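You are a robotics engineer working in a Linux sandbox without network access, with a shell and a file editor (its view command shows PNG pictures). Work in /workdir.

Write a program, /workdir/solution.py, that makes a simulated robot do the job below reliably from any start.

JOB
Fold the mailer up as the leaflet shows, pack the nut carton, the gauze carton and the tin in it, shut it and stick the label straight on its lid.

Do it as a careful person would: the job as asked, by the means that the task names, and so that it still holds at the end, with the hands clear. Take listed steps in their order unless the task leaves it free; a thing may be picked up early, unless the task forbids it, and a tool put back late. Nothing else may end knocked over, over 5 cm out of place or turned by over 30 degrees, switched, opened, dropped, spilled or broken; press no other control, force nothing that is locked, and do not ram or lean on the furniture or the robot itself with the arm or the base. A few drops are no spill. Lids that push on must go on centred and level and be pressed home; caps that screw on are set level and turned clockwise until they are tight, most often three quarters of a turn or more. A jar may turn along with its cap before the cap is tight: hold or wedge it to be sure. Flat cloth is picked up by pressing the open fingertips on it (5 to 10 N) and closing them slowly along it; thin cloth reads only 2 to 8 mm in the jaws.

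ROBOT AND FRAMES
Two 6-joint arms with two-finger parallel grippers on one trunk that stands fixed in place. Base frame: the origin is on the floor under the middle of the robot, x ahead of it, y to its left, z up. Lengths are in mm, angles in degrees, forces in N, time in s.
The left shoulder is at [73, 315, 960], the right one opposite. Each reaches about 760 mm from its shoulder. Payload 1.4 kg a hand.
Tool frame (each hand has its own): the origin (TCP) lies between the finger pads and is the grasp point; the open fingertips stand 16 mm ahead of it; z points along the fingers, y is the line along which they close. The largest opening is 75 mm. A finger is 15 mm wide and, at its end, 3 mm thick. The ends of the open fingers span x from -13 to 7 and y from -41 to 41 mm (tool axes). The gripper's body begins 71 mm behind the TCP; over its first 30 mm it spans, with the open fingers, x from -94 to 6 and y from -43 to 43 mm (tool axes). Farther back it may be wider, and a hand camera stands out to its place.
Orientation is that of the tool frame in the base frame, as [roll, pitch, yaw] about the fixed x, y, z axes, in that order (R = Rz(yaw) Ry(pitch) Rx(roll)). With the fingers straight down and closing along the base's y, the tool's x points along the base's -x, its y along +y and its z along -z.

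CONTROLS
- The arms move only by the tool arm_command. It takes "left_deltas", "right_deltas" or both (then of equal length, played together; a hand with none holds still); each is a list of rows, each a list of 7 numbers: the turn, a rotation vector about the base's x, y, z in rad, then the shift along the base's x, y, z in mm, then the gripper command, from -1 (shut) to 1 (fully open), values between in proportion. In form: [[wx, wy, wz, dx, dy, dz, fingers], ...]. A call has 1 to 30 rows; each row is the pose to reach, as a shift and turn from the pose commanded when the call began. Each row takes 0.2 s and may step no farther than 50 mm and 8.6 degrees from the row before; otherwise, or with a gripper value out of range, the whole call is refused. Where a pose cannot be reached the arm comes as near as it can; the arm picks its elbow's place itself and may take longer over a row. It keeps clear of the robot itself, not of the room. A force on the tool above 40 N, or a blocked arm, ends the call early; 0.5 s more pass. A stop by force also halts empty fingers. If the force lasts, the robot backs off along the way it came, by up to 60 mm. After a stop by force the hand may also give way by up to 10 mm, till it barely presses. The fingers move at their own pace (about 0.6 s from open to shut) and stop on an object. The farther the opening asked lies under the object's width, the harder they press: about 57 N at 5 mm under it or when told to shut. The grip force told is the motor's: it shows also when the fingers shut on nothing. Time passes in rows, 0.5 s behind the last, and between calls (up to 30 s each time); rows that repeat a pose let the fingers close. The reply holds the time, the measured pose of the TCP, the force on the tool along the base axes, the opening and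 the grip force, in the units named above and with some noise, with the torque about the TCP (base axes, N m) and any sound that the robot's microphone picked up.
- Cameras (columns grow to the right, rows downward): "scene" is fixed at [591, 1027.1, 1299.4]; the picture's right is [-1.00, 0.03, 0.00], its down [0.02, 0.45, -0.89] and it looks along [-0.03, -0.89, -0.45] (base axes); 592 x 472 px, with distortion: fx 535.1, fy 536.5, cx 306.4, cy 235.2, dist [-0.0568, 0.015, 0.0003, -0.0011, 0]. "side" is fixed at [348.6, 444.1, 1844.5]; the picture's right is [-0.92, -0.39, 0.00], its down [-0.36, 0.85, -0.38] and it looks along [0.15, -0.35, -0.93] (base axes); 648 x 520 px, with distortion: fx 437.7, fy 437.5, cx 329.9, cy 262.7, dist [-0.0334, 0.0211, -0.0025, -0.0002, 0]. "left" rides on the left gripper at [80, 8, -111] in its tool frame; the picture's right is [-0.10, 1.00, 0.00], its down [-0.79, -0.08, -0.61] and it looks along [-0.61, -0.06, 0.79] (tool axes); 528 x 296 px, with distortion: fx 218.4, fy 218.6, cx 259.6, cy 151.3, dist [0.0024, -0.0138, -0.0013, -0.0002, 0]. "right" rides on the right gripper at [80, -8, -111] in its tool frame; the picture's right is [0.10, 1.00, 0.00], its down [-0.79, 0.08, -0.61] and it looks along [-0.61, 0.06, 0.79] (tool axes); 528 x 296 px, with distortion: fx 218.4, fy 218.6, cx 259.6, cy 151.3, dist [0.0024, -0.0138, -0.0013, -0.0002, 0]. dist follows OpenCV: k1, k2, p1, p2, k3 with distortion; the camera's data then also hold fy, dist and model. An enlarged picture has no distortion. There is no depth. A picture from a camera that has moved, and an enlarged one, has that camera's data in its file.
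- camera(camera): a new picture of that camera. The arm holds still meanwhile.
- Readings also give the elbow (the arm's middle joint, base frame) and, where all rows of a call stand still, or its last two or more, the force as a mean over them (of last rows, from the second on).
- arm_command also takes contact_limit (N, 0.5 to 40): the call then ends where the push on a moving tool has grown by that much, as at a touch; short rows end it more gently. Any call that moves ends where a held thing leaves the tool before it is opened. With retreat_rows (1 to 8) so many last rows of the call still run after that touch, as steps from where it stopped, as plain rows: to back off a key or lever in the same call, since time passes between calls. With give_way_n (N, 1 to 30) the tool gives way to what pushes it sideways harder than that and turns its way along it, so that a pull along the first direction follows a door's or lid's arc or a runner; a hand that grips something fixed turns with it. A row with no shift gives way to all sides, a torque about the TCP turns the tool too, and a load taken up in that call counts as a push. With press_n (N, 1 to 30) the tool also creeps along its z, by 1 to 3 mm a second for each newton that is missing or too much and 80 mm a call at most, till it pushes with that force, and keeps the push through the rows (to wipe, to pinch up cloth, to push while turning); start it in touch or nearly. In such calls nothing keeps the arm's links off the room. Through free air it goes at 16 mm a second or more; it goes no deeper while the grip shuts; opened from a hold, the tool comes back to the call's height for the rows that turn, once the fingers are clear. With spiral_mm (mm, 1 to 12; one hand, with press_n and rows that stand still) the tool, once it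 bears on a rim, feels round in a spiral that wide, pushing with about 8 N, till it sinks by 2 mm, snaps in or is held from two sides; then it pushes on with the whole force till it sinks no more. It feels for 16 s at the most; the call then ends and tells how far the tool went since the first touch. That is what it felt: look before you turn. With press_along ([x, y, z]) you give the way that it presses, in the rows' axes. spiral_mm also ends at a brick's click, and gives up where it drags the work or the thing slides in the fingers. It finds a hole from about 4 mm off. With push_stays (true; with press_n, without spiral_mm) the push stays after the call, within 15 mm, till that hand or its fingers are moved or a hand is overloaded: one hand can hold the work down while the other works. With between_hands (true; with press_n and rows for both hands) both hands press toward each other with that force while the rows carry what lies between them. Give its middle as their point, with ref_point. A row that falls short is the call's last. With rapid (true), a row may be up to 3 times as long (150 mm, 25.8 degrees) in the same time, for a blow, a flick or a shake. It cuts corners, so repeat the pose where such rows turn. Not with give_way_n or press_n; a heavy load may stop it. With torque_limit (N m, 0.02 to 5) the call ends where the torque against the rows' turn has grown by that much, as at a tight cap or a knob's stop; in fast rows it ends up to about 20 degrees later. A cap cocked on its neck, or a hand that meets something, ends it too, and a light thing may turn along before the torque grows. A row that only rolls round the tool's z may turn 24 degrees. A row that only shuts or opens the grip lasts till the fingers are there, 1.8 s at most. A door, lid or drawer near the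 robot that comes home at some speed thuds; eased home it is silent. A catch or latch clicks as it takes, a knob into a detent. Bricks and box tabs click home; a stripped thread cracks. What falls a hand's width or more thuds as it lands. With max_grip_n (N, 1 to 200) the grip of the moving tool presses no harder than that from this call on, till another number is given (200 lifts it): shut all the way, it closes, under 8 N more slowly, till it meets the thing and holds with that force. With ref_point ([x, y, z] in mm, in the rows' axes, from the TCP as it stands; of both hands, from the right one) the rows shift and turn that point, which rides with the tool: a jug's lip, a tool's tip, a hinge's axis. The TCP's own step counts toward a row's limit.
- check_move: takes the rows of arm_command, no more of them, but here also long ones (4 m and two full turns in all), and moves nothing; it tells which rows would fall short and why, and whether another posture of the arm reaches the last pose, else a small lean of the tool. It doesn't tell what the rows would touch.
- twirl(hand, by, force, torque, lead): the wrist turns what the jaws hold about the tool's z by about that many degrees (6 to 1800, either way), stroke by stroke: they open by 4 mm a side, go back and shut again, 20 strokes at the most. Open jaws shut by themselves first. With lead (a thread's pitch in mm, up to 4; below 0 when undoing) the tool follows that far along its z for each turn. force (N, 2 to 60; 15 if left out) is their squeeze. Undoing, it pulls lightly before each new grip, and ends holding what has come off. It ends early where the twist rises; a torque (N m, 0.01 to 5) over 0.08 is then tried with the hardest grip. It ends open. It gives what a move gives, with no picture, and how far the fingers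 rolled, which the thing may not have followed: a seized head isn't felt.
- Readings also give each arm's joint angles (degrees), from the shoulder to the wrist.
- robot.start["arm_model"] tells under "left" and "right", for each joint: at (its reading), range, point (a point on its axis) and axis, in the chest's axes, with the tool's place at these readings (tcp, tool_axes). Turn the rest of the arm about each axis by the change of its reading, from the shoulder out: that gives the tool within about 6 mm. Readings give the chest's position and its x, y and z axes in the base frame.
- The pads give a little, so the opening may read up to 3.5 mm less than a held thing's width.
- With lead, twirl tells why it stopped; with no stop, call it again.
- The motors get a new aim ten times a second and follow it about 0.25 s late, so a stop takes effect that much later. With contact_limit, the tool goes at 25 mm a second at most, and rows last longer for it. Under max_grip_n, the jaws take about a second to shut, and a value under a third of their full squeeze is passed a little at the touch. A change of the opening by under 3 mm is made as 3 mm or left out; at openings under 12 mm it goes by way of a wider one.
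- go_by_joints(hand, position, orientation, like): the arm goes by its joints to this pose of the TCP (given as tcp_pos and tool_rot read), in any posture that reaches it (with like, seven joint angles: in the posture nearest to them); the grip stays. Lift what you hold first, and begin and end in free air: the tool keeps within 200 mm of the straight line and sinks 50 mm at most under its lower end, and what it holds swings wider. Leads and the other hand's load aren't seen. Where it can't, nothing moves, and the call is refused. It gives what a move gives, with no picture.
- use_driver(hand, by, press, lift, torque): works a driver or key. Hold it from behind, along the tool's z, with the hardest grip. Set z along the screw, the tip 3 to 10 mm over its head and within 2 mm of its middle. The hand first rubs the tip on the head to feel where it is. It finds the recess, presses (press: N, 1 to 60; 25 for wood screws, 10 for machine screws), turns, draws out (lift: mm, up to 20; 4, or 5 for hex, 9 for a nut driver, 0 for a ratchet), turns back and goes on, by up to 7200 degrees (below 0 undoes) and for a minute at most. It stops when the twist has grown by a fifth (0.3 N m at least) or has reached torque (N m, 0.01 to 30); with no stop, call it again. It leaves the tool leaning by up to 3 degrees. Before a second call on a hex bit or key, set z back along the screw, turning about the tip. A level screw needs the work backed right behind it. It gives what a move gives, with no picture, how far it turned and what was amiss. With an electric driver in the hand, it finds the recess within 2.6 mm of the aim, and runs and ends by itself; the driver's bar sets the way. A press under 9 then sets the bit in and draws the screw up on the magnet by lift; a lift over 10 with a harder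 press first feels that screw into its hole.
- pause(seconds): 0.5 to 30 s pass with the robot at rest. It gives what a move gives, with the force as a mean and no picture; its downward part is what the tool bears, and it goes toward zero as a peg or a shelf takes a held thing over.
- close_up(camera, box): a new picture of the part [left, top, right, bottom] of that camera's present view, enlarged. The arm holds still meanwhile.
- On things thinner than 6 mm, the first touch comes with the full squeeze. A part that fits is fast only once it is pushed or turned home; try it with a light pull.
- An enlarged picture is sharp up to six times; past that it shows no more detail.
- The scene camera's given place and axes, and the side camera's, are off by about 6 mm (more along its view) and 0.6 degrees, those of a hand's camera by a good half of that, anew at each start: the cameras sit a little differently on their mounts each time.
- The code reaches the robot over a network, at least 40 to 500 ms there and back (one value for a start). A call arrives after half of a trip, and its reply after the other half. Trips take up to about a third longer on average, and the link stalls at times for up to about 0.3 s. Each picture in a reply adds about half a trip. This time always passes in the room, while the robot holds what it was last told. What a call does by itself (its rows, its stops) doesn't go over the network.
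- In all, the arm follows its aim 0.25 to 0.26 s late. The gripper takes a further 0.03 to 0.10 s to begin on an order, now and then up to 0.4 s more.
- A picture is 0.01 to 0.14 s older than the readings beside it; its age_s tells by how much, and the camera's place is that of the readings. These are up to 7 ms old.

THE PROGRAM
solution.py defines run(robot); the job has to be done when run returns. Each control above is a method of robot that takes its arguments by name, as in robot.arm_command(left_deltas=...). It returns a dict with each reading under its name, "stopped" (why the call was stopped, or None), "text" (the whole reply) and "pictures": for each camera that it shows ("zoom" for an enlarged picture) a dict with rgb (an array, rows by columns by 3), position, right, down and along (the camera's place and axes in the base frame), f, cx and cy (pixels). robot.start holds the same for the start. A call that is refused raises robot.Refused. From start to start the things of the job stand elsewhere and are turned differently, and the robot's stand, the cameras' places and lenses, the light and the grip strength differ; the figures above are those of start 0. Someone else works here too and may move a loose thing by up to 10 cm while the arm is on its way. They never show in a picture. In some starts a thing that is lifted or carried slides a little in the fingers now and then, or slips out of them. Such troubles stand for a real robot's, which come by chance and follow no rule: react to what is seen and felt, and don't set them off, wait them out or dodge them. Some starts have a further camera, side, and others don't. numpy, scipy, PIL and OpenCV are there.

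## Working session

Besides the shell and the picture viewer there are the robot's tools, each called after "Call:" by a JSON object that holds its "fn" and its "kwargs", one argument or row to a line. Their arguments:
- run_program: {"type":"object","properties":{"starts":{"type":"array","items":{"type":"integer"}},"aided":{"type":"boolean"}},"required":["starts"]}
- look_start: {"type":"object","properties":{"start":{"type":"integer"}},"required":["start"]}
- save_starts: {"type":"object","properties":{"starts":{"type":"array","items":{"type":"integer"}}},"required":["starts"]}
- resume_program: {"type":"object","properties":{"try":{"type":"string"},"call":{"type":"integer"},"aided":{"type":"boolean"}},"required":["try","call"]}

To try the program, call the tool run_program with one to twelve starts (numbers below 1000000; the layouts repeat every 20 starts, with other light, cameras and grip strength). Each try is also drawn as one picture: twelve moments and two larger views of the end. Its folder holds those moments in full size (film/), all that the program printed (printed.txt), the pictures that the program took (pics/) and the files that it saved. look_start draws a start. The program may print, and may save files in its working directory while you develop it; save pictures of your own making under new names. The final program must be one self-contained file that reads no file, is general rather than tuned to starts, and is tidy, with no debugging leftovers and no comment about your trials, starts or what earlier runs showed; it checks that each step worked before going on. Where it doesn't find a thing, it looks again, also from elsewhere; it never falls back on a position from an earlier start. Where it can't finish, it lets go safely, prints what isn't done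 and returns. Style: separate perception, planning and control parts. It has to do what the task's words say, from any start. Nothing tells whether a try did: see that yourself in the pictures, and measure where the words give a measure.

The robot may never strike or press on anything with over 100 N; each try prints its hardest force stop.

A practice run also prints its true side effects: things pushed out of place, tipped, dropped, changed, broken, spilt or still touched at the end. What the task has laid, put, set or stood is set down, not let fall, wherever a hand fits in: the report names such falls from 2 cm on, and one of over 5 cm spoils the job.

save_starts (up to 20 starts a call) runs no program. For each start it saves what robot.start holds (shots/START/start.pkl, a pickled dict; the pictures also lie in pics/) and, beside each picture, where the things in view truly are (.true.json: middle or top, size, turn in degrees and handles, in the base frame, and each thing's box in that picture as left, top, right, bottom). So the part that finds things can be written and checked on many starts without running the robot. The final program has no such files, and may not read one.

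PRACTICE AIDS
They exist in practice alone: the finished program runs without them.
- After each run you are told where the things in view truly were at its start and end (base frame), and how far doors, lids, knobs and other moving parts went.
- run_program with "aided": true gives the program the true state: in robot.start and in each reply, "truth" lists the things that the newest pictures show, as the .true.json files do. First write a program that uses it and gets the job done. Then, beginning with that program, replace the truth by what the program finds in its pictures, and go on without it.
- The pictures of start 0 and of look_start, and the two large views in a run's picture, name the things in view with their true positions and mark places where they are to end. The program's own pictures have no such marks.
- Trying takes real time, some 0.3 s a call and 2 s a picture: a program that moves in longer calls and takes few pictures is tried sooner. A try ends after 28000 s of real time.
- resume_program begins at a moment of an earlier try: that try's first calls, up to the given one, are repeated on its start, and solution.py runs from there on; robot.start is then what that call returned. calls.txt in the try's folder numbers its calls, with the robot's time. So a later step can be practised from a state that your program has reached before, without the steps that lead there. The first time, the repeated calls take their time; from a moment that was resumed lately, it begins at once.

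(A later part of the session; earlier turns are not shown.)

Call:
{"fn": "resume_program", "kwargs": {
  "try": "008_start1",
  "call": 61,
  "aided": true
}}

```text
start 1: the program ran to its end; ended at 154 s after 25 calls; force stops 0; side effects: parcel is still touched; picture: runs/009_start1/film.png
truly, at the start (base frame, mm): mailer middle [404.0, -60.0, 741.0], turned -97.0 degrees; nut carton middle [609.0, 330.0, 758.0], turned 74.0 degrees; mailer inside top [408.0, -60.0, 743.0], turned -97.0 degrees; gauze carton middle [537.0, 351.0, 758.0], turned 74.0 degrees; tin middle [462.0, 372.0, 758.0], turned 74.0 degrees; label middle [484.0, -322.0, 815.0], turned -72.0 degrees; mailer right inner wall middle [379.0, -259.0, 741.0], turned to 0.0 degrees (shut 90.0, open 0.0); mailer right wall top middle [384.0, -222.0, 741.0], turned to 0.0 degrees (shut 90.0, open 0.0); label feeder middle [522.0, -309.0, 777.0], turned -72.0 degrees; mailer right outer wall middle [388.0, -183.0, 741.0], turned to -0.0 degrees (shut 90.0, open 0.0); mailer right front ear middle [303.0, -157.0, 741.0], turned to -0.0 degrees (shut 90.0, open 0.0); mailer right back ear middle [478.0, -179.0, 741.0], turned to 0.0 degrees (shut 90.0, open 0.0); order parts board middle [537.0, 351.0, 745.0], turned 74.0 degrees; mailer right lid wing middle [567.0, -184.0, 741.0], turned to 0.0 degrees (shut 90.0, open 0.0); mailer front wall middle [315.0, -49.0, 741.0], turned to 0.0 degrees (shut 90.0, open 0.0)
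truly, at the end (base frame, mm): mailer middle [404.0, -60.0, 741.0], turned -97.0 degrees; nut carton middle [609.0, 330.0, 758.0], turned 74.0 degrees; mailer inside top [408.0, -60.0, 743.0], turned -97.0 degrees; gauze carton middle [537.0, 351.0, 758.0], turned 74.0 degrees; tin middle [462.0, 372.0, 758.0], turned 74.0 degrees; label middle [484.0, -322.0, 815.0], turned -72.0 degrees; mailer right outer wall middle [388.0, -183.0, 742.0], turned to 0.0 degrees (shut 90.0, open 0.0); mailer right front ear middle [303.0, -157.0, 742.0], turned to 0.0 degrees (shut 90.0, open 0.0); mailer right wall top middle [384.0, -221.0, 742.0], turned to -0.0 degrees (shut 90.0, open 0.0); mailer front wall middle [315.0, -49.0, 742.0], turned to 0.0 degrees (shut 90.0, open 0.0); mailer right back ear middle [478.0, -179.0, 742.0], turned to 0.0 degrees (shut 90.0, open 0.0); mailer back wall middle [493.0, -71.0, 741.0], turned to -0.0 degrees (shut 90.0, open 0.0); mailer right inner wall middle [379.0, -259.0, 742.0], turned to -0.0 degrees (shut 90.0, open 0.0); mailer left inner wall middle [429.0, 140.0, 742.0], turned to -0.0 degrees (shut 90.0, open 0.0); mailer left wall top middle [424.0, 102.0, 742.0], turned to 0.0 degrees (shut 90.0, open 0.0); mailer right lid wing middle [567.0, -184.0, 742.0], turned to 0.0 degrees (shut 90.0, open 0.0)
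truly, parts that move: mailer right inner wall turns from 90 (shut) to 0 (open) degrees: 0 at the start, 0 to 0 on the way, -0 at the end; mailer right wall top turns from 90 (shut) to 0 (open) degrees: 0 at the start, 0 to 0 on the way, -0 at the end; mailer right outer wall turns from 90 (shut) to 0 (open) degrees: -0 at the start, -0 to -0 on the way, 0 at the end; mailer right front ear turns from 90 (shut) to 0 (open) degrees: -0 at the start, -0 to -0 on the way, 0 at the end; mailer right back ear turns from 90 (shut) to 0 (open) degrees: 0 at the start, 0 to 0 on the way, 0 at the end; mailer right lid wing turns from 90 (shut) to 0 (open) degrees: 0 at the start, 0 to 0 on the way, 0 at the end; mailer front wall turns from 90 (shut) to 0 (open) degrees: 0 at the start, 0 to 0 on the way, 0 at the end; mailer left inner wall turns from 90 (shut) to 0 (open) degrees: 0 at the start, 0 to 0 on the way, -0 at the end
above l[-245.5 -1.7 10.2] e[0.5 1.7 1.8] F[-1. 0. 1.] r[57.1 -4.3 8.6] e[-2.1 4.3 3.4] F[0. 0. 2.] M[-1. -4. 1.] 0 0
down l[-244.4 -0.3 1.3] e[1.4 0.3 -1.3] F[-2. 1. 5.] r[60. -6.2 2.3] e[-5. 6.2 0.7] F[2. 1. 17.] M[-1. -4. 1.] 0 0
push l[-233.7 -0.4 1.1] e[0.7 0.4 -1.1] F[-7. 3. 0.] r[59.9 -6. 2.4] e[-4.9 6. 0.6] F[3. 0. 16.] M[-1. -4. 1.] 0 0
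a2 l[-220.6 -1.3 6.9] e[-13.3 1.3 -1.8] F[0. -1. -2.] M[-1. -4. 1.] 0 0
a4 l[-218.4 0.4 14.2] e[-15.2 -0.4 -4. ] F[-0. 1. -2.] M[-1. -4. 1.] 0 0
a8 l[-218. -2.9 21.5] e[-14.6 2.9 -1.2] F[0. -0. -3.] M[-1. -4. 1.] 0 0
a15 l[-215.5 -1.7 37.7] e[-13.6 1.7 0.1] F[-1. -0. -2.] M[-1. -4. 1.] 0 0
a25 l[-206.8 -0.1 53.8] e[1. 0.1 1.1] F[-1. -1. -2.] M[-1. -4. 1.] 0 0
a35 l[-195.8 0.4 73.2] e[1.3 -0.4 1.3] F[0. 1. -2.] M[-1. -4. 1.] 0 0
a45 l[-181.3 -0.3 90. ] e[1.4 0.3 1.9] F[-1. -0. -2.] M[-1. -4. 1.] 0 0
a60 l[-153.9 -0.6 110.9] e[0.9 0.6 1.7] F[-1. -0. -1.] M[-1. -4. 1.] 0 0
a75 l[-121.5 -0.3 125.3] e[-0.1 0.3 0.3] F[-1. -5. 0.] M[-1. -4. 1.] 0 0
a90 l[-89.1 0.7 130. ] e[1.1 -0.7 0. ] F[-2. -6. -0.] M[-1. -4. 1.] 0 0
a105 l[-55.3 0. 125.8] e[1. -0. -0.3] F[-2. -6. -0.] M[-1. -4. 1.] 0 0
a120 l[-23.5 0.1 112.3] e[0.5 -0.1 0.3] F[-3. -6. 0.] M[-1. -4. 1.] 0 0
rel l[-259.5 0.6 119.9] e[-0.5 -0.6 0.1] F[1. -4. -0.] r[59.7 -6.2 2.3] e[-4.7 6.2 0.7] F[3. 0. 16.] M[-1. -4. 1.] 0 0
wait l[-259.6 0.6 119.8] e[-0.4 -0.6 0.2] F[1. -4. -0.] r[59.7 -6.2 2.3] e[-4.7 6.2 0.7] F[3. -0. 16.] M[-1. -4. 1.] 0 0
```

View /workdir/runs/009_start1/mont0.jpg

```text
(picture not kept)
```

```bash
cd /workdir && ./mk.sh 008 cal <<'EOF'
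def run(robot):
    w,r=restore(robot,CK)
    Rr=aim((-.5,.2,-1),(0,-1,0)); G=w.ground[:3,:3]
    r.move({'right':[at(w,(55,0,130),Rr),at(w,(55,0,12),Rr)]})
    r.move({'right':[at(w,(55,0,2),Rr),Goal(at(w,(55,0,3),Rr),0,(0,0,-10))]},speed=2)
    for name,Rl,gap,tip in (('open24',aim((.45,0,-1),(0,-1,0)),20,vec(1.5,11,16)),('open50',aim((1.2,0,-1),(0,-1,0)),20,vec(1.5,11,16)),('vert',aim((0,0,-1),(0,-1,0)),0,vec(1.5,-1.5,16)),('edge',aim((0.03,0,-1),(1,0,0)),0,vec(5,0,16))):
        print(name,(Rl@tip))
        r.move({'left':[Goal(at(w,(-245,0,60),Rl,tip),gap),at(w,(-245,0,12),Rl,tip)]})
        r.move({'left':[Goal(at(w,(-243,0,0),Rl,tip),gap,(0,0,-1))]},speed=2)
        r.move({'left':[Goal(at(w,(-235,0,0),Rl,tip),gap,(0,0,-1)),Goal(at(w,(-234,0,0),Rl,tip),gap,G@(3,0,-1))]},speed=1)
        def say(t): print(t,apply(inverse(w.ground)@r.tool('left'),tip),(G.T@r.force('left')).round(),{abbr(k):v for k,v in r.fresh.items() if v})
        say('push')
        for z in (0,1,2,4,6,10):
            r.move({'left':[Goal(at(w,(-234,0,z),Rl,tip),gap,G@(3,0,0))]},speed=.5);say(z)
        r.snap(at=(-233,0,10),w=50,tag=name)
        r.move({'left':[at(w,(-260,0,15),Rl,tip)]},speed=10)
EOF
```

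```text
resume 008_start1 call ['61', '103.4'] 103.4
```

Call:
{"fn": "resume_program", "kwargs": {
  "try": "008_start1",
  "call": 61,
  "aided": true
}}

```text
start 1: the program ran to its end; ended at 192 s after 46 calls; force stops 0; side effects: parcel is still touched; picture: runs/010_start1/film.png
truly, at the start (base frame, mm): mailer middle [404.0, -60.0, 741.0], turned -97.0 degrees; nut carton middle [609.0, 330.0, 758.0], turned 74.0 degrees; mailer inside top [408.0, -60.0, 743.0], turned -97.0 degrees; gauze carton middle [537.0, 351.0, 758.0], turned 74.0 degrees; tin middle [462.0, 372.0, 758.0], turned 74.0 degrees; label middle [484.0, -322.0, 815.0], turned -72.0 degrees; mailer right inner wall middle [379.0, -259.0, 741.0], turned to 0.0 degrees (shut 90.0, open 0.0); mailer right wall top middle [384.0, -222.0, 741.0], turned to 0.0 degrees (shut 90.0, open 0.0); label feeder middle [522.0, -309.0, 777.0], turned -72.0 degrees; mailer right outer wall middle [388.0, -183.0, 741.0], turned to -0.0 degrees (shut 90.0, open 0.0); mailer right front ear middle [303.0, -157.0, 741.0], turned to -0.0 degrees (shut 90.0, open 0.0); mailer right back ear middle [478.0, -179.0, 741.0], turned to 0.0 degrees (shut 90.0, open 0.0); order parts board middle [537.0, 351.0, 745.0], turned 74.0 degrees; mailer right lid wing middle [567.0, -184.0, 741.0], turned to 0.0 degrees (shut 90.0, open 0.0); mailer front wall middle [315.0, -49.0, 741.0], turned to 0.0 degrees (shut 90.0, open 0.0)
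truly, at the end (base frame, mm): mailer middle [404.0, -61.0, 741.0], turned -98.0 degrees; nut carton middle [609.0, 330.0, 758.0], turned 74.0 degrees; mailer inside top [408.0, -62.0, 743.0], turned -98.0 degrees; gauze carton middle [537.0, 351.0, 758.0], turned 74.0 degrees; tin middle [462.0, 372.0, 758.0], turned 74.0 degrees; label middle [484.0, -322.0, 815.0], turned -72.0 degrees; mailer right outer wall middle [388.0, -184.0, 741.0], turned to 0.0 degrees (shut 90.0, open 0.0); mailer left inner wall middle [430.0, 138.0, 743.0], turned to 1.2 degrees (shut 90.0, open 0.0); mailer right front ear middle [302.0, -158.0, 742.0], turned to 0.0 degrees (shut 90.0, open 0.0); mailer right wall top middle [382.0, -223.0, 741.0], turned to -0.0 degrees (shut 90.0, open 0.0); mailer right back ear middle [477.0, -181.0, 742.0], turned to 0.0 degrees (shut 90.0, open 0.0); mailer front wall middle [316.0, -50.0, 742.0], turned to 0.0 degrees (shut 90.0, open 0.0); mailer left wall top middle [425.0, 100.0, 742.0], turned to 1.1 degrees (shut 90.0, open 0.0); mailer back wall middle [493.0, -73.0, 741.0], turned to -0.0 degrees (shut 90.0, open 0.0); mailer right inner wall middle [377.0, -261.0, 741.0], turned to 0.0 degrees (shut 90.0, open 0.0); mailer left outer wall middle [420.0, 62.0, 742.0], turned to 0.1 degrees (shut 90.0, open 0.0)
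truly, parts that move: mailer right inner wall turns from 90 (shut) to 0 (open) degrees: 0 at the start, 0 to 0 on the way, 0 at the end; mailer right wall top turns from 90 (shut) to 0 (open) degrees: 0 at the start, 0 to 0 on the way, -0 at the end; mailer right outer wall turns from 90 (shut) to 0 (open) degrees: -0 at the start, -0 to -0 on the way, 0 at the end; mailer right front ear turns from 90 (shut) to 0 (open) degrees: -0 at the start, -0 to -0 on the way, 0 at the end; mailer right back ear turns from 90 (shut) to 0 (open) degrees: 0 at the start, 0 to 0 on the way, 0 at the end; mailer right lid wing turns from 90 (shut) to 0 (open) degrees: 0 at the start, 0 to 0 on the way, 0 at the end; mailer front wall turns from 90 (shut) to 0 (open) degrees: 0 at the start, 0 to 0 on the way, 0 at the end; mailer left inner wall turns from 90 (shut) to 0 (open) degrees: 0 at the start, 0 to 1.9 on the way, 1.2 at the end
open24 [ -3.5  -1.5 -19.1]
push [-240.9    0.4    1.6] [-8.  2. 10.] {}
0 [-240.4    0.3    1.7] [-6.  1.  6.] {}
1 [-233.1   -0.     1.5] [-4.  5. -1.] {}
2 [-232.7   -0.1    2.7] [-3. -1. -2.] {'oL': 0.5}
4 [-232.8   -0.2    3.1] [-2.  0. -2.] {'oL': 0.6}
6 [-233.    -0.5    4.9] [-3.  4. -2.] {'iL': 0.1, 'tL': 0.2, 'oL': 1.2}
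10 [-232.7    0.2   11. ] [-2.  2. -1.] {'iL': 1.2, 'tL': 1.4, 'oL': 2.4}
open50 [  5.2  -1.5 -18.7]
push [-229.7    0.8    2. ] [-3.  4. -0.] {'iL': 1.2, 'tL': 1.2, 'oL': 1.0}
0 [-228.4    0.4    2.9] [ 0. -4.  1.] {'iL': 1.2, 'tL': 1.2, 'oL': 1.2}
1 [-227.9   -0.6    2.7] [-1.  5. -2.] {'iL': 1.2, 'tL': 1.2, 'oL': 1.2}
2 [-227.3   -1.1    4.6] [ 1. -0. -2.] {'iL': 1.2, 'tL': 1.2, 'oL': 2.1}
4 [-227.1   -6.5    4.8] [ 0.  2. -2.] {'iL': 1.2, 'tL': 1.2, 'oL': 2.3}
6 [-227.7   -1.6    6.8] [ 0.  1. -2.] {'iL': 1.2, 'tL': 1.2, 'oL': 2.8}
10 [-227.8   -1.1   10.8] [ 0.  0. -2.] {'iL': 1.4, 'tL': 1.7, 'oL': 3.9}
vert [  1.5  -1.5 -16. ]
push [-233.5   -1.6    0.6] [-4. -4.  3.] {'iL': 1.1, 'tL': 0.9}
0 [-233.1   -1.9    0.3] [-2.  4. -1.] {'iL': 1.1, 'tL': 0.9}
1 [-232.7   -0.9    0.8] [-4. -1. -2.] {'iL': 1.0, 'tL': 0.9, 'oL': 0.3}
2 [-232.4    0.4    1.5] [-4. -2. -1.] {'iL': 1.0, 'tL': 0.9, 'oL': 0.5}
4 [-232.5    0.4    2. ] [-3.  4. -1.] {'iL': 1.0, 'tL': 0.9, 'oL': 0.6}
6 [-232.6    0.2    3.6] [-2.  4. -2.] {'iL': 1.0, 'tL': 0.9, 'oL': 1.1}
10 [-231.8    0.5    9.7] [-3.  0. -1.] {'iL': 1.9, 'tL': 2.1, 'oL': 2.7}
edge [  5.5   0.  -15.8]
push [-233.5    0.6    0.9] [-3. -4.  4.] {'iL': 1.1, 'tL': 1.0}
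0 [-233.     0.8    1.4] [-4.  0.  5.] {'iL': 1.1, 'tL': 1.0}
1 [-233.1    0.5    1. ] [-3.  3. -1.] {'iL': 1.1, 'tL': 1.0}
2 [-233.1    0.3    0.9] [-3.  3. -1.] {'iL': 1.1, 'tL': 1.0}
4 [-232.9    0.5    3.5] [-3.  4. -2.] {'iL': 1.1, 'tL': 1.0, 'oL': 0.9}
6 [-232.8    0.3    5.6] [-3. -1. -2.] {'iL': 1.1, 'tL': 1.0, 'oL': 1.9}
10 [-232.7    0.3   10.3] [-3. -0. -3.] {'iL': 1.5, 'tL': 1.8, 'oL': 3.2}
```

```bash
cd /workdir
./mk.sh 008 cal <<'EOF'
def run(robot):
    w,r=restore(robot,CK)
    Rr=aim((-.7,.1,-1),(0,-1,0)); G=w.ground[:3,:3]
    r.move({'right':[at(w,(62,35,130),Rr),at(w,(62,35,12),Rr)]})
    r.move({'right':[at(w,(62,35,2),Rr),Goal(at(w,(62,35,3),Rr),0,(0,0,-10))]},speed=2)
    Rl=aim((.25,0.05,-1),(-1,0,0));tip=vec(-2,0,16);X=-45
    r.move({'left':[Goal(at(w,(X,-135,60),Rl,tip),0),at(w,(X,-135,12),Rl,tip)]})
    r.move({'left':[Goal(at(w,(X,-133,0),Rl,tip),0,(0,0,-.5))]},speed=2)
    r.move({'left':[Goal(at(w,(X,-127,0),Rl,tip),0,(0,0,-.5)),Goal(at(w,(X,-126,0),Rl,tip),0,G@(0,3,0))]},speed=1)
    def say(t): print(t,apply(inverse(w.ground)@r.tool('left'),tip),(G.T@r.force('left')).round(1),{abbr(k):v for k,v in r.fresh.items() if v},r.truth['mailer']['centre'],r.truth['mailer']['tilt'])
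    say('push')
    def P(a,L,off=0):
        c,s=np.cos(np.radians(a)),np.sin(np.radians(a));return at(w,(X,-54-L*c-off*s,L*s-off*c),Rl,tip)
    for a in (3,8,15,25,35):
        c,s=np.cos(np.radians(a)),np.sin(np.radians(a))
        r.move({'left':[Goal(P(a,72),0,G@(0,3*c,-3*s))]},speed=.7);say(a)
    r.snap(tag='35')
    r.move({'left':[P(35,76),P(30,90)]},speed=5);say('rel');last=15
    for top in (60,90,110,130,150,170,170):
        r.move({'left':[P(a,90) for a in np.linspace(90 if top>60 else 20,last,6)]},speed=20)
        r.move({'left':[P(last,70,3)]+[P(a,55,3.5) for a in np.linspace(max(last,35),top,8)]},speed=5,dwell=3);say(top)
        if top in (90,170): r.snap(tag=str(top))
        r.move({'left':[P(top-25,60,3.5),P(top-45,95,3.5)]},speed=8,dwell=3);say('rel')
        r.reply=robot.pause(seconds=10);r.note(r.reply);say('wait');last=max(10,r.fresh['front']-25)
    r.snap();r.snap('left');r.snap('right');r.snap('side')
    r.reply=robot.pause(seconds=30);r.note(r.reply);say('wait')
EOF
```

```text
resume 008_start1 call ['61', '103.4'] 103.4
```

Call:
{"fn": "resume_program", "kwargs": {
  "try": "008_start1",
  "call": 61,
  "aided": true
}}

```text
start 1: the program ran to its end; ended at 349 s after 53 calls; force stops 0; side effects: parcel is still touched; picture: runs/011_start1/film.png
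truly, at the start (base frame, mm): mailer middle [404.0, -60.0, 741.0], turned -97.0 degrees; nut carton middle [609.0, 330.0, 758.0], turned 74.0 degrees; mailer inside top [408.0, -60.0, 743.0], turned -97.0 degrees; gauze carton middle [537.0, 351.0, 758.0], turned 74.0 degrees; tin middle [462.0, 372.0, 758.0], turned 74.0 degrees; label middle [484.0, -322.0, 815.0], turned -72.0 degrees; mailer right inner wall middle [379.0, -259.0, 741.0], turned to 0.0 degrees (shut 90.0, open 0.0); mailer right wall top middle [384.0, -222.0, 741.0], turned to 0.0 degrees (shut 90.0, open 0.0); label feeder middle [522.0, -309.0, 777.0], turned -72.0 degrees; mailer right outer wall middle [388.0, -183.0, 741.0], turned to -0.0 degrees (shut 90.0, open 0.0); mailer right front ear middle [303.0, -157.0, 741.0], turned to -0.0 degrees (shut 90.0, open 0.0); mailer right back ear middle [478.0, -179.0, 741.0], turned to 0.0 degrees (shut 90.0, open 0.0); order parts board middle [537.0, 351.0, 745.0], turned 74.0 degrees; mailer right lid wing middle [567.0, -184.0, 741.0], turned to 0.0 degrees (shut 90.0, open 0.0); mailer front wall middle [315.0, -49.0, 741.0], turned to 0.0 degrees (shut 90.0, open 0.0)
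truly, at the end (base frame, mm): mailer middle [405.0, -59.0, 741.0], turned -98.0 degrees; nut carton middle [609.0, 330.0, 758.0], turned 74.0 degrees; mailer inside top [409.0, -60.0, 743.0], turned -98.0 degrees; gauze carton middle [537.0, 351.0, 758.0], turned 74.0 degrees; tin middle [462.0, 372.0, 758.0], turned 74.0 degrees; label middle [484.0, -322.0, 815.0], turned -72.0 degrees; mailer right outer wall middle [388.0, -182.0, 741.0], turned to 0.0 degrees (shut 90.0, open 0.0); mailer right back ear middle [477.0, -179.0, 742.0], turned to 0.0 degrees (shut 90.0, open 0.0); mailer back wall middle [494.0, -71.0, 741.0], turned to 0.0 degrees (shut 90.0, open 0.0); mailer right wall top middle [383.0, -220.0, 741.0], turned to -0.0 degrees (shut 90.0, open 0.0); mailer left outer wall middle [421.0, 64.0, 742.0], turned to -0.0 degrees (shut 90.0, open 0.0); mailer right front ear middle [303.0, -155.0, 742.0], turned to -0.0 degrees (shut 90.0, open 0.0); mailer right inner wall middle [378.0, -258.0, 741.0], turned to 0.0 degrees (shut 90.0, open 0.0); mailer front wall middle [316.0, -47.0, 742.0], turned to 0.8 degrees (shut 90.0, open 0.0); mailer left front ear middle [332.0, 61.0, 742.0], turned to -0.0 degrees (shut 90.0, open 0.0); mailer left back ear middle [507.0, 37.0, 741.0], turned to -0.0 degrees (shut 90.0, open 0.0)
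truly, parts that move: mailer right inner wall turns from 90 (shut) to 0 (open) degrees: 0 at the start, 0 to 0 on the way, 0 at the end; mailer right wall top turns from 90 (shut) to 0 (open) degrees: 0 at the start, 0 to 0 on the way, -0 at the end; mailer right outer wall turns from 90 (shut) to 0 (open) degrees: -0 at the start, -0 to -0 on the way, 0 at the end; mailer right front ear turns from 90 (shut) to 0 (open) degrees: -0 at the start, -0 to -0 on the way, -0 at the end; mailer right back ear turns from 90 (shut) to 0 (open) degrees: 0 at the start, 0 to 0 on the way, 0 at the end; mailer right lid wing turns from 90 (shut) to 0 (open) degrees: 0 at the start, 0 to 0 on the way, 0 at the end; mailer front wall turns from 90 (shut) to 0 (open) degrees: 0 at the start, 0 to 0.9 on the way, 0.8 at the end; mailer left inner wall turns from 90 (shut) to 0 (open) degrees: 0 at the start, 0 to 0 on the way, 0 at the end
push [ -43.7 -123.2    2.3] [-3.4 -5.3  2.6] {} [405.0, -59.0, 741.0] 0
3 [ -44.3 -123.     2.7] [-1.8 -1.9 -2.5] {'F': 0.4} [405.0, -59.0, 741.0] 0
8 [ -37.5 -111.7   15.9] [ 0.2 -1.1 -1.7] {'F': 0.9} [405.0, -59.0, 741.0] 0
15 [ -36.9 -105.7   22.6] [ 0.6 -0.4 -2.1] {'F': 0.9} [405.0, -59.0, 741.0] 0
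25 [ -38.1 -103.    33.6] [ 0.4 -0.1 -3. ] {'F': 0.9} [405.0, -59.0, 741.0] 0
35 [-40.2 -99.5  42.7] [ 0.2 -0.6 -2.7] {'F': 0.9} [405.0, -59.0, 741.0] 0
rel [ -45.6 -131.2   44.8] [ 3.   3.6 -0.4] {'F': 0.9} [405.0, -59.0, 741.0] 0
60 [-43.8 -86.   45.8] [-2.3 -3.7  0.1] {'F': 0.9} [405.0, -59.0, 741.0] 0
rel [ -46.3 -145.9   20.8] [ 2.1  2.9 -1.5] {'F': 0.9} [405.0, -59.0, 741.0] 0
wait [ -46.2 -146.    20.8] [ 2.   3.  -1.3] {'F': 0.9} [405.0, -59.0, 741.0] 0
90 [-43.5 -58.5  54.8] [-2.4 -4.1 -0.1] {'F': 0.9} [405.0, -59.0, 741.0] 0
rel [ -46.5 -123.6   64.4] [ 2.   3.  -0.8] {'F': 0.9} [405.0, -59.0, 741.0] 0
wait [ -46.5 -123.6   64.4] [ 2.   3.1 -0.7] {'F': 0.9} [405.0, -59.0, 741.0] 0
110 [-44.1 -39.4  52.5] [-2.6 -4.5  0.5] {'F': 0.9} [405.0, -59.0, 741.0] 0
rel [-45.7 -96.9  84.7] [ 2.2  3.4 -0.9] {'F': 0.8} [405.0, -59.0, 741.0] 0
wait [-45.8 -96.9  84.7] [ 2.2  3.6 -0.7] {'F': 0.8} [405.0, -59.0, 741.0] 0
130 [-43.9 -22.3  43.7] [-2.3 -4.8 -0.1] {'F': 0.8} [405.0, -59.0, 741.0] 0
rel [-46.5 -65.2  94. ] [ 2.3  4.  -0.6] {'F': 0.8} [405.0, -59.0, 741.0] 0
wait [-46.6 -65.2  94. ] [ 2.1  3.9 -0.5] {'F': 0.8} [405.0, -59.0, 741.0] 0
150 [-43.1  -8.4  31.1] [-2.5 -4.6  0.5] {'F': 0.8} [405.0, -59.0, 741.0] 0
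rel [-46.5 -31.8  91.5] [-0.5 -0.1 -2.3] {'F': 0.8} [405.0, -59.0, 741.0] 0
wait [-46.5 -31.8  91.5] [-0.4  0.3 -2.1] {'F': 0.8} [405.0, -59.0, 741.0] 0
170 [-43.9  -0.5  12.8] [-2.5 -4.8  1. ] {'F': 0.8} [405.0, -59.0, 741.0] 0
rel [-45.2  -2.1  78.5] [ 0.3 -0.5 -2. ] {'F': 0.8} [405.0, -59.0, 741.0] 0
wait [-45.2  -2.1  78.5] [ 0.3 -0.7 -2. ] {'F': 0.8} [405.0, -59.0, 741.0] 0
170 [-43.6  -0.   14. ] [-2.6 -4.9  1. ] {'F': 0.8} [405.0, -59.0, 741.0] 0
rel [-45.3  -2.7  78.8] [ 0.4 -0.7 -1.6] {'F': 0.8} [405.0, -59.0, 741.0] 0
wait [-45.4  -2.7  78.8] [ 0.3 -0.6 -2. ] {'F': 0.8} [405.0, -59.0, 741.0] 0
wait [-45.4  -2.7  78.8] [ 0.3 -0.6 -2. ] {'F': 0.8} [405.0, -59.0, 741.0] 0
```

```bash
cd /workdir && ./mk.sh 008 cal <<'EOF'
def run(robot):
    w,r=restore(robot,CK)
    Rr=aim((-.7,.1,-1),(0,-1,0)); G=w.ground[:3,:3]
    r.move({'right':[at(w,(62,35,130),Rr),at(w,(62,35,12),Rr)]})
    r.move({'right':[at(w,(62,35,2),Rr),Goal(at(w,(62,35,3),Rr),0,(0,0,-12))]},speed=2)
    Rl=aim((0,.5,-1),(-1,0,0));gap=20;tip=vec(1.5,11*np.sign(-Rl[2,1]),16);X=-45
    def where(): return apply(inverse(w.ground)@r.tool('left'),tip)
    def say(t): print(t,where(),(G.T@r.force('left')).round(),{abbr(k):v for k,v in r.fresh.items() if v},r.truth['mailer']['tilt'])
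    def P(a,L,off=0):
        c,s=np.cos(np.radians(a)),np.sin(np.radians(a));return at(w,(X,-54-L*c-off*s,L*s-off*c),Rl,tip)
    for F in (4,6,8):
        r.move({'left':[Goal(at(w,(X,-135,60),Rl,tip),gap),at(w,(X,-135,10),Rl,tip)]})
        r.move({'left':[Goal(at(w,(X,-133,0),Rl,tip),gap,(0,0,-1))]},speed=2);say('down')
        r.move({'left':[Goal(at(w,(X,-124,0),Rl,tip),gap,G@(0,F,-1))]},speed=1);say('push')
        for a in (3,8,15):
            c,s=np.cos(np.radians(a)),np.sin(np.radians(a))
            r.move({'left':[Goal(P(a,70),gap,G@(0,F*c,-F*s))]},speed=.5);say(a)
        if r.fresh['front']>8: break
    else: return
    r.move({'left':[P(30,65)]},speed=3);say(30)
    r.snap(tag='35')
    r.move({'left':[P(30,76),P(25,90)]},speed=5);say('rel');last=8
    tip=TIP;Rl=aim((.2,0.1,-1),(-1,0,0));r.move({'left':[Goal(P(25,90),0)]},dwell=3)
    for top in (60,90,110,130,150,170,170):
        r.move({'left':[P(a,90) for a in np.linspace(90 if top>60 else 20,last,6)]},speed=20)
        r.move({'left':[P(last,70,3)]+[P(a,55,3.5) for a in np.linspace(max(last,35),top,8)]},speed=5,dwell=3);say(top)
        if top in (90,170): r.snap(tag=str(top))
        r.move({'left':[P(top-25,60,3.5),P(top-45,95,3.5)]},speed=8,dwell=3);a=r.fresh['front']
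        r.reply=robot.pause(seconds=10);r.note(r.reply);print('   back to',a,r.fresh['front']);last=max(10,r.fresh['front']-25)
    r.snap();r.snap('left');r.snap('right');r.snap('side')
    r.reply=robot.pause(seconds=30);r.note(r.reply);say('wait')
EOF
```

```text
resume 008_start1 call ['61', '103.4'] 103.4
```

Call:
{"fn": "resume_program", "kwargs": {
  "try": "008_start1",
  "call": 61,
  "aided": true
}}

```text
start 1: the program ran to its end; ended at 164 s after 20 calls; force stops 0; side effects: parcel is still touched; picture: runs/012_start1/film.png
truly, at the start (base frame, mm): mailer middle [404.0, -60.0, 741.0], turned -97.0 degrees; nut carton middle [609.0, 330.0, 758.0], turned 74.0 degrees; mailer inside top [408.0, -60.0, 743.0], turned -97.0 degrees; gauze carton middle [537.0, 351.0, 758.0], turned 74.0 degrees; tin middle [462.0, 372.0, 758.0], turned 74.0 degrees; label middle [484.0, -322.0, 815.0], turned -72.0 degrees; mailer right inner wall middle [379.0, -259.0, 741.0], turned to 0.0 degrees (shut 90.0, open 0.0); mailer right wall top middle [384.0, -222.0, 741.0], turned to 0.0 degrees (shut 90.0, open 0.0); label feeder middle [522.0, -309.0, 777.0], turned -72.0 degrees; mailer right outer wall middle [388.0, -183.0, 741.0], turned to -0.0 degrees (shut 90.0, open 0.0); mailer right front ear middle [303.0, -157.0, 741.0], turned to -0.0 degrees (shut 90.0, open 0.0); mailer right back ear middle [478.0, -179.0, 741.0], turned to 0.0 degrees (shut 90.0, open 0.0); order parts board middle [537.0, 351.0, 745.0], turned 74.0 degrees; mailer right lid wing middle [567.0, -184.0, 741.0], turned to 0.0 degrees (shut 90.0, open 0.0); mailer front wall middle [315.0, -49.0, 741.0], turned to 0.0 degrees (shut 90.0, open 0.0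)
truly, at the end (base frame, mm): mailer middle [410.0, -59.0, 741.0], turned -101.0 degrees; nut carton middle [609.0, 330.0, 758.0], turned 74.0 degrees; mailer inside top [414.0, -59.0, 743.0], turned -101.0 degrees; gauze carton middle [537.0, 351.0, 758.0], turned 74.0 degrees; tin middle [462.0, 372.0, 758.0], turned 74.0 degrees; label middle [484.0, -322.0, 815.0], turned -72.0 degrees; mailer front wall middle [323.0, -41.0, 742.0], turned to -0.0 degrees (shut 90.0, open 0.0); mailer right outer wall middle [386.0, -180.0, 741.0], turned to 0.0 degrees (shut 90.0, open 0.0); mailer right back ear middle [475.0, -182.0, 742.0], turned to 0.0 degrees (shut 90.0, open 0.0); mailer back wall middle [498.0, -76.0, 741.0], turned to 0.0 degrees (shut 90.0, open 0.0); mailer right wall top middle [379.0, -218.0, 742.0], turned to 0.0 degrees (shut 90.0, open 0.0); mailer left front ear middle [345.0, 65.0, 742.0], turned to 0.0 degrees (shut 90.0, open 0.0); mailer right front ear middle [303.0, -148.0, 742.0], turned to 0.0 degrees (shut 90.0, open 0.0); mailer right inner wall middle [371.0, -256.0, 742.0], turned to -0.0 degrees (shut 90.0, open 0.0); mailer right lid wing middle [564.0, -194.0, 742.0], turned to 0.0 degrees (shut 90.0, open 0.0); mailer left outer wall middle [434.0, 63.0, 742.0], turned to -0.0 degrees (shut 90.0, open 0.0)
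truly, parts that move: mailer right inner wall turns from 90 (shut) to 0 (open) degrees: 0 at the start, 0 to 0 on the way, -0 at the end; mailer right wall top turns from 90 (shut) to 0 (open) degrees: 0 at the start, 0 to 0 on the way, 0 at the end; mailer right outer wall turns from 90 (shut) to 0 (open) degrees: -0 at the start, -0 to -0 on the way, 0 at the end; mailer right front ear turns from 90 (shut) to 0 (open) degrees: -0 at the start, -0 to -0 on the way, 0 at the end; mailer right back ear turns from 90 (shut) to 0 (open) degrees: 0 at the start, 0 to 0 on the way, 0 at the end; mailer right lid wing turns from 90 (shut) to 0 (open) degrees: 0 at the start, 0 to 0 on the way, 0 at the end; mailer front wall turns from 90 (shut) to 0 (open) degrees: 0 at the start, 0 to 0 on the way, -0 at the end; mailer left inner wall turns from 90 (shut) to 0 (open) degrees: 0 at the start, 0 to 0 on the way, 0 at the end
down [ -47.3 -135.8    0.9] [ 1. -2.  6.] {} 0
push [ -40.7 -122.3    1.5] [-4. -7.  4.] {} 0
3 [ -44.3 -114.3    7.6] [ 2.  1. -2.] {} 0
8 [ -35.2 -107.9   16.1] [ 1.  0. -2.] {} 0
15 [ -33.9 -105.3   25.5] [ 1.  0. -2.] {} 0
down [ -43.8 -135.     0.9] [-4. -3.  4.] {} 0
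push [ -40.3 -113.     4.1] [-3. -4.  3.] {} 0
3 [ -34.8 -100.4   15.5] [ 3.  2. -2.] {} 0
8 [-31.8 -98.5  21.4] [-0.  1. -3.] {} 0
15 [-34.5 -97.9  28. ] [ 1. -0. -2.] {} 0
down [ -42.2 -134.4    1. ] [-3. -3.  5.] {} 0
push [-30.9 -91.   14.3] [-2. -4.  1.] {} 0
3 [-32.5 -90.9  19.6] [ 2.  1. -1.] {} 0
8 [-31.2 -90.4  24.4] [-1. -1. -3.] {} 0
15 [-31.4 -88.4  33. ] [ 0. -1. -2.] {} 0
```

```bash
cd /workdir && cat > /tmp/e.py <<'EOF'
def run(robot):
    w,r=restore(robot,CK)
    Rr=aim((-.6,0,-1),(1,0,0)); G=w.ground[:3,:3]
    r.move({'right':[Goal(at(w,(70,55,130),Rr),50),at(w,(70,55,12),Rr)]})
    r.move({'right':[at(w,(70,55,1),Rr)]*3+[Goal(at(w,(70,55,3),Rr),50,(0,0,-12))]},speed=2)
    Rl=aim((0,.05,-1),(-1,0,0));gap=0;tip=vec(1.5,1.5*np.sign(Rl[1,1]),16);X=-30
    def where(): return apply(inverse(w.ground)@r.tool('left'),tip)
    def say(t): print(t,where(),(G.T@r.force('left')).round(),{abbr(k):v for k,v in r.fresh.items() if v},r.truth['mailer']['tilt'],r.truth['mailer']['yaw'])
    def P(a,L,off=0):
        c,s=np.cos(np.radians(a)),np.sin(np.radians(a));return at(w,(X,-54-L*c-off*s,L*s-off*c),Rl,tip)
    for F,v in ((3,1),(5,2),(2,2)):
        r.move({'left':[Goal(at(w,(X,-135,60),Rl,tip),gap),at(w,(X,-132,10),Rl,tip)]})
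        r.move({'left':[at(w,(X,-130,-1),Rl,tip)]},speed=2);say('down')
        r.move({'left':[at(w,(X,-121,-1.5),Rl,tip)]},speed=1);say('touch')
        r.move({'left':[Goal(at(w,(X,-124,-1),Rl,tip),gap,G@(0,F,0))]},speed=1);say('push')
        for a in (3,8,15):
            c,s=np.cos(np.radians(a)),np.sin(np.radians(a))
            r.move({'left':[Goal(P(a,70),gap,G@(0,F*c,-F*s))]},speed=v);say(a)
        if r.fresh['front']>8: break
    else: return
    r.move({'left':[P(25,67,3),P(35,63,5)]},speed=3);say(30)
    r.snap(tag='35')
    r.move({'left':[P(30,76),P(25,90)]},speed=5);say('rel');last=8
    tip=TIP;Rl=aim((.2,0.2,-1),(-1,0,0));r.move({'left':[Goal(P(25,90),0)]},dwell=3)
    for top in (60,90,110,130,150,170,170):
        r.move({'left':[P(a,90) for a in np.linspace(90 if top>60 else 20,last,6)]},speed=20)
        r.move({'left':[P(last,70,3)]+[P(a,55,3.5) for a in np.linspace(max(last,35),top,8)]},speed=5,dwell=3);say(top)
        if top in (90,170): r.snap(tag=str(top))
        r.move({'left':[P(top-25,60,3.5),P(top-45,95,3.5)]},speed=8,dwell=3);a=r.fresh['front']
        r.reply=robot.pause(seconds=10);r.note(r.reply);print('   back to',a,r.fresh['front']);last=max(10,r.fresh['front']-25)
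    r.snap();r.snap('left');r.snap('right');r.snap('side')
    r.reply=robot.pause(seconds=30);r.note(r.reply);say('wait')
EOF
./mk.sh 008 cal < /tmp/e.py
```

```text
resume 008_start1 call ['61', '103.4'] 103.4
```

Call:
{"fn": "resume_program", "kwargs": {
  "try": "008_start1",
  "call": 61,
  "aided": true
}}

```text
start 1: the program ran to its end; ended at 156 s after 23 calls; force stops 0; side effects: parcel is still touched; parcel back is still touched; picture: runs/013_start1/film.png
truly, at the start (base frame, mm): mailer middle [404.0, -60.0, 741.0], turned -97.0 degrees; nut carton middle [609.0, 330.0, 758.0], turned 74.0 degrees; mailer inside top [408.0, -60.0, 743.0], turned -97.0 degrees; gauze carton middle [537.0, 351.0, 758.0], turned 74.0 degrees; tin middle [462.0, 372.0, 758.0], turned 74.0 degrees; label middle [484.0, -322.0, 815.0], turned -72.0 degrees; mailer right inner wall middle [379.0, -259.0, 741.0], turned to 0.0 degrees (shut 90.0, open 0.0); mailer right wall top middle [384.0, -222.0, 741.0], turned to 0.0 degrees (shut 90.0, open 0.0); label feeder middle [522.0, -309.0, 777.0], turned -72.0 degrees; mailer right outer wall middle [388.0, -183.0, 741.0], turned to -0.0 degrees (shut 90.0, open 0.0); mailer right front ear middle [303.0, -157.0, 741.0], turned to -0.0 degrees (shut 90.0, open 0.0); mailer right back ear middle [478.0, -179.0, 741.0], turned to 0.0 degrees (shut 90.0, open 0.0); order parts board middle [537.0, 351.0, 745.0], turned 74.0 degrees; mailer right lid wing middle [567.0, -184.0, 741.0], turned to 0.0 degrees (shut 90.0, open 0.0); mailer front wall middle [315.0, -49.0, 741.0], turned to 0.0 degrees (shut 90.0, open 0.0)
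truly, at the end (base frame, mm): mailer middle [408.0, -59.0, 741.0], turned -99.0 degrees; nut carton middle [609.0, 330.0, 758.0], turned 74.0 degrees; mailer inside top [412.0, -59.0, 743.0], turned -99.0 degrees; gauze carton middle [537.0, 351.0, 758.0], turned 74.0 degrees; tin middle [462.0, 372.0, 758.0], turned 74.0 degrees; label middle [484.0, -322.0, 815.0], turned -72.0 degrees; mailer front wall middle [320.0, -44.0, 742.0], turned to 0.2 degrees (shut 90.0, open 0.0); mailer right back ear middle [477.0, -180.0, 742.0], turned to 0.0 degrees (shut 90.0, open 0.0); mailer right outer wall middle [388.0, -181.0, 742.0], turned to 0.1 degrees (shut 90.0, open 0.0); mailer back wall middle [496.0, -73.0, 741.0], turned to -0.0 degrees (shut 90.0, open 0.0); mailer right wall top middle [382.0, -220.0, 742.0], turned to -0.0 degrees (shut 90.0, open 0.0); mailer left front ear middle [338.0, 63.0, 742.0], turned to -0.0 degrees (shut 90.0, open 0.0); mailer right lid wing middle [566.0, -189.0, 742.0], turned to 0.0 degrees (shut 90.0, open 0.0); mailer right front ear middle [303.0, -152.0, 742.0], turned to -0.0 degrees (shut 90.0, open 0.0); mailer right inner wall middle [375.0, -257.0, 742.0], turned to -0.0 degrees (shut 90.0, open 0.0); mailer lid middle [583.0, -87.0, 742.0], turned to 0.0 degrees (shut 90.0, open 0.0)
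truly, parts that move: mailer right inner wall turns from 90 (shut) to 0 (open) degrees: 0 at the start, 0 to 0 on the way, -0 at the end; mailer right wall top turns from 90 (shut) to 0 (open) degrees: 0 at the start, 0 to 0 on the way, -0 at the end; mailer right outer wall turns from 90 (shut) to 0 (open) degrees: -0 at the start, -0 to 0.1 on the way, 0.1 at the end; mailer right front ear turns from 90 (shut) to 0 (open) degrees: -0 at the start, -0 to -0 on the way, -0 at the end; mailer right back ear turns from 90 (shut) to 0 (open) degrees: 0 at the start, 0 to 0 on the way, 0 at the end; mailer right lid wing turns from 90 (shut) to 0 (open) degrees: 0 at the start, 0 to 0 on the way, 0 at the end; mailer front wall turns from 90 (shut) to 0 (open) degrees: 0 at the start, 0 to 7.5 on the way, 0.2 at the end; mailer left inner wall turns from 90 (shut) to 0 (open) degrees: 0 at the start, 0 to 0 on the way, 0 at the end
down [ -30.  -132.5    0.3] [ 0. -0.  3.] {} 0 -97.0
touch [ -30.  -129.4   -0.1] [-4. -5.  3.] {} 0 -97.0
push [ -30.1 -122.4    0. ] [ 3.  0. -1.] {} 0 -97.0
3 [ -30.4 -122.     3. ] [-1. -4. -2.] {'F': 2.3} 0 -97.0
8 [ -22.1 -113.2   12.8] [ 0.  0. -1.] {'F': 0.9} 0 -97.0
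15 [ -22.  -105.    20.2] [ 1. -1. -1.] {'F': 0.9} 0 -97.0
down [ -28.1 -129.1    0.3] [-2. -4.  3.] {'F': 0.9} 0 -97.0
touch [ -28.  -128.1   -0.1] [-3. -4.  2.] {'F': 0.9} 0 -97.0
push [ -29.4 -121.3    0. ] [ 3. -1.  0.] {'F': 0.9} 0 -97.0
3 [ -29.2 -120.5    1.1] [ 3. -0. -2.] {'F': 1.3} 0 -97.0
8 [ -29.8 -120.6    4.3] [-1. -3. -3.] {'F': 4.3} 0 -97.0
15 [ -33.3 -117.6   10.1] [-2. -3. -4.] {'F': 7.5, 'oR': 0.1, 'B': 0.5} 0 -99.0
down [ -31.5 -132.     0.1] [-0. -3.  3.] {'F': 0.2, 'oR': 0.1} 0 -99.0
touch [ -31.6 -130.7   -0. ] [-3. -5.  4.] {'F': 0.2, 'oR': 0.1} 0 -99.0
push [ -28.5 -118.7    0.4] [ 3.  3. -1.] {'F': 0.1, 'oR': 0.1} 0 -99.0
3 [ -27.9 -118.4    3.2] [ 3.  3. -2.] {'F': 0.2, 'oR': 0.1} 0 -99.0
8 [ -23.1 -113.6   10.4] [-0. -1. -1.] {'F': 0.2, 'oR': 0.1} 0 -99.0
15 [ -25.4 -111.    18.7] [ 0. -1. -2.] {'F': 0.2, 'oR': 0.1} 0 -99.0
```

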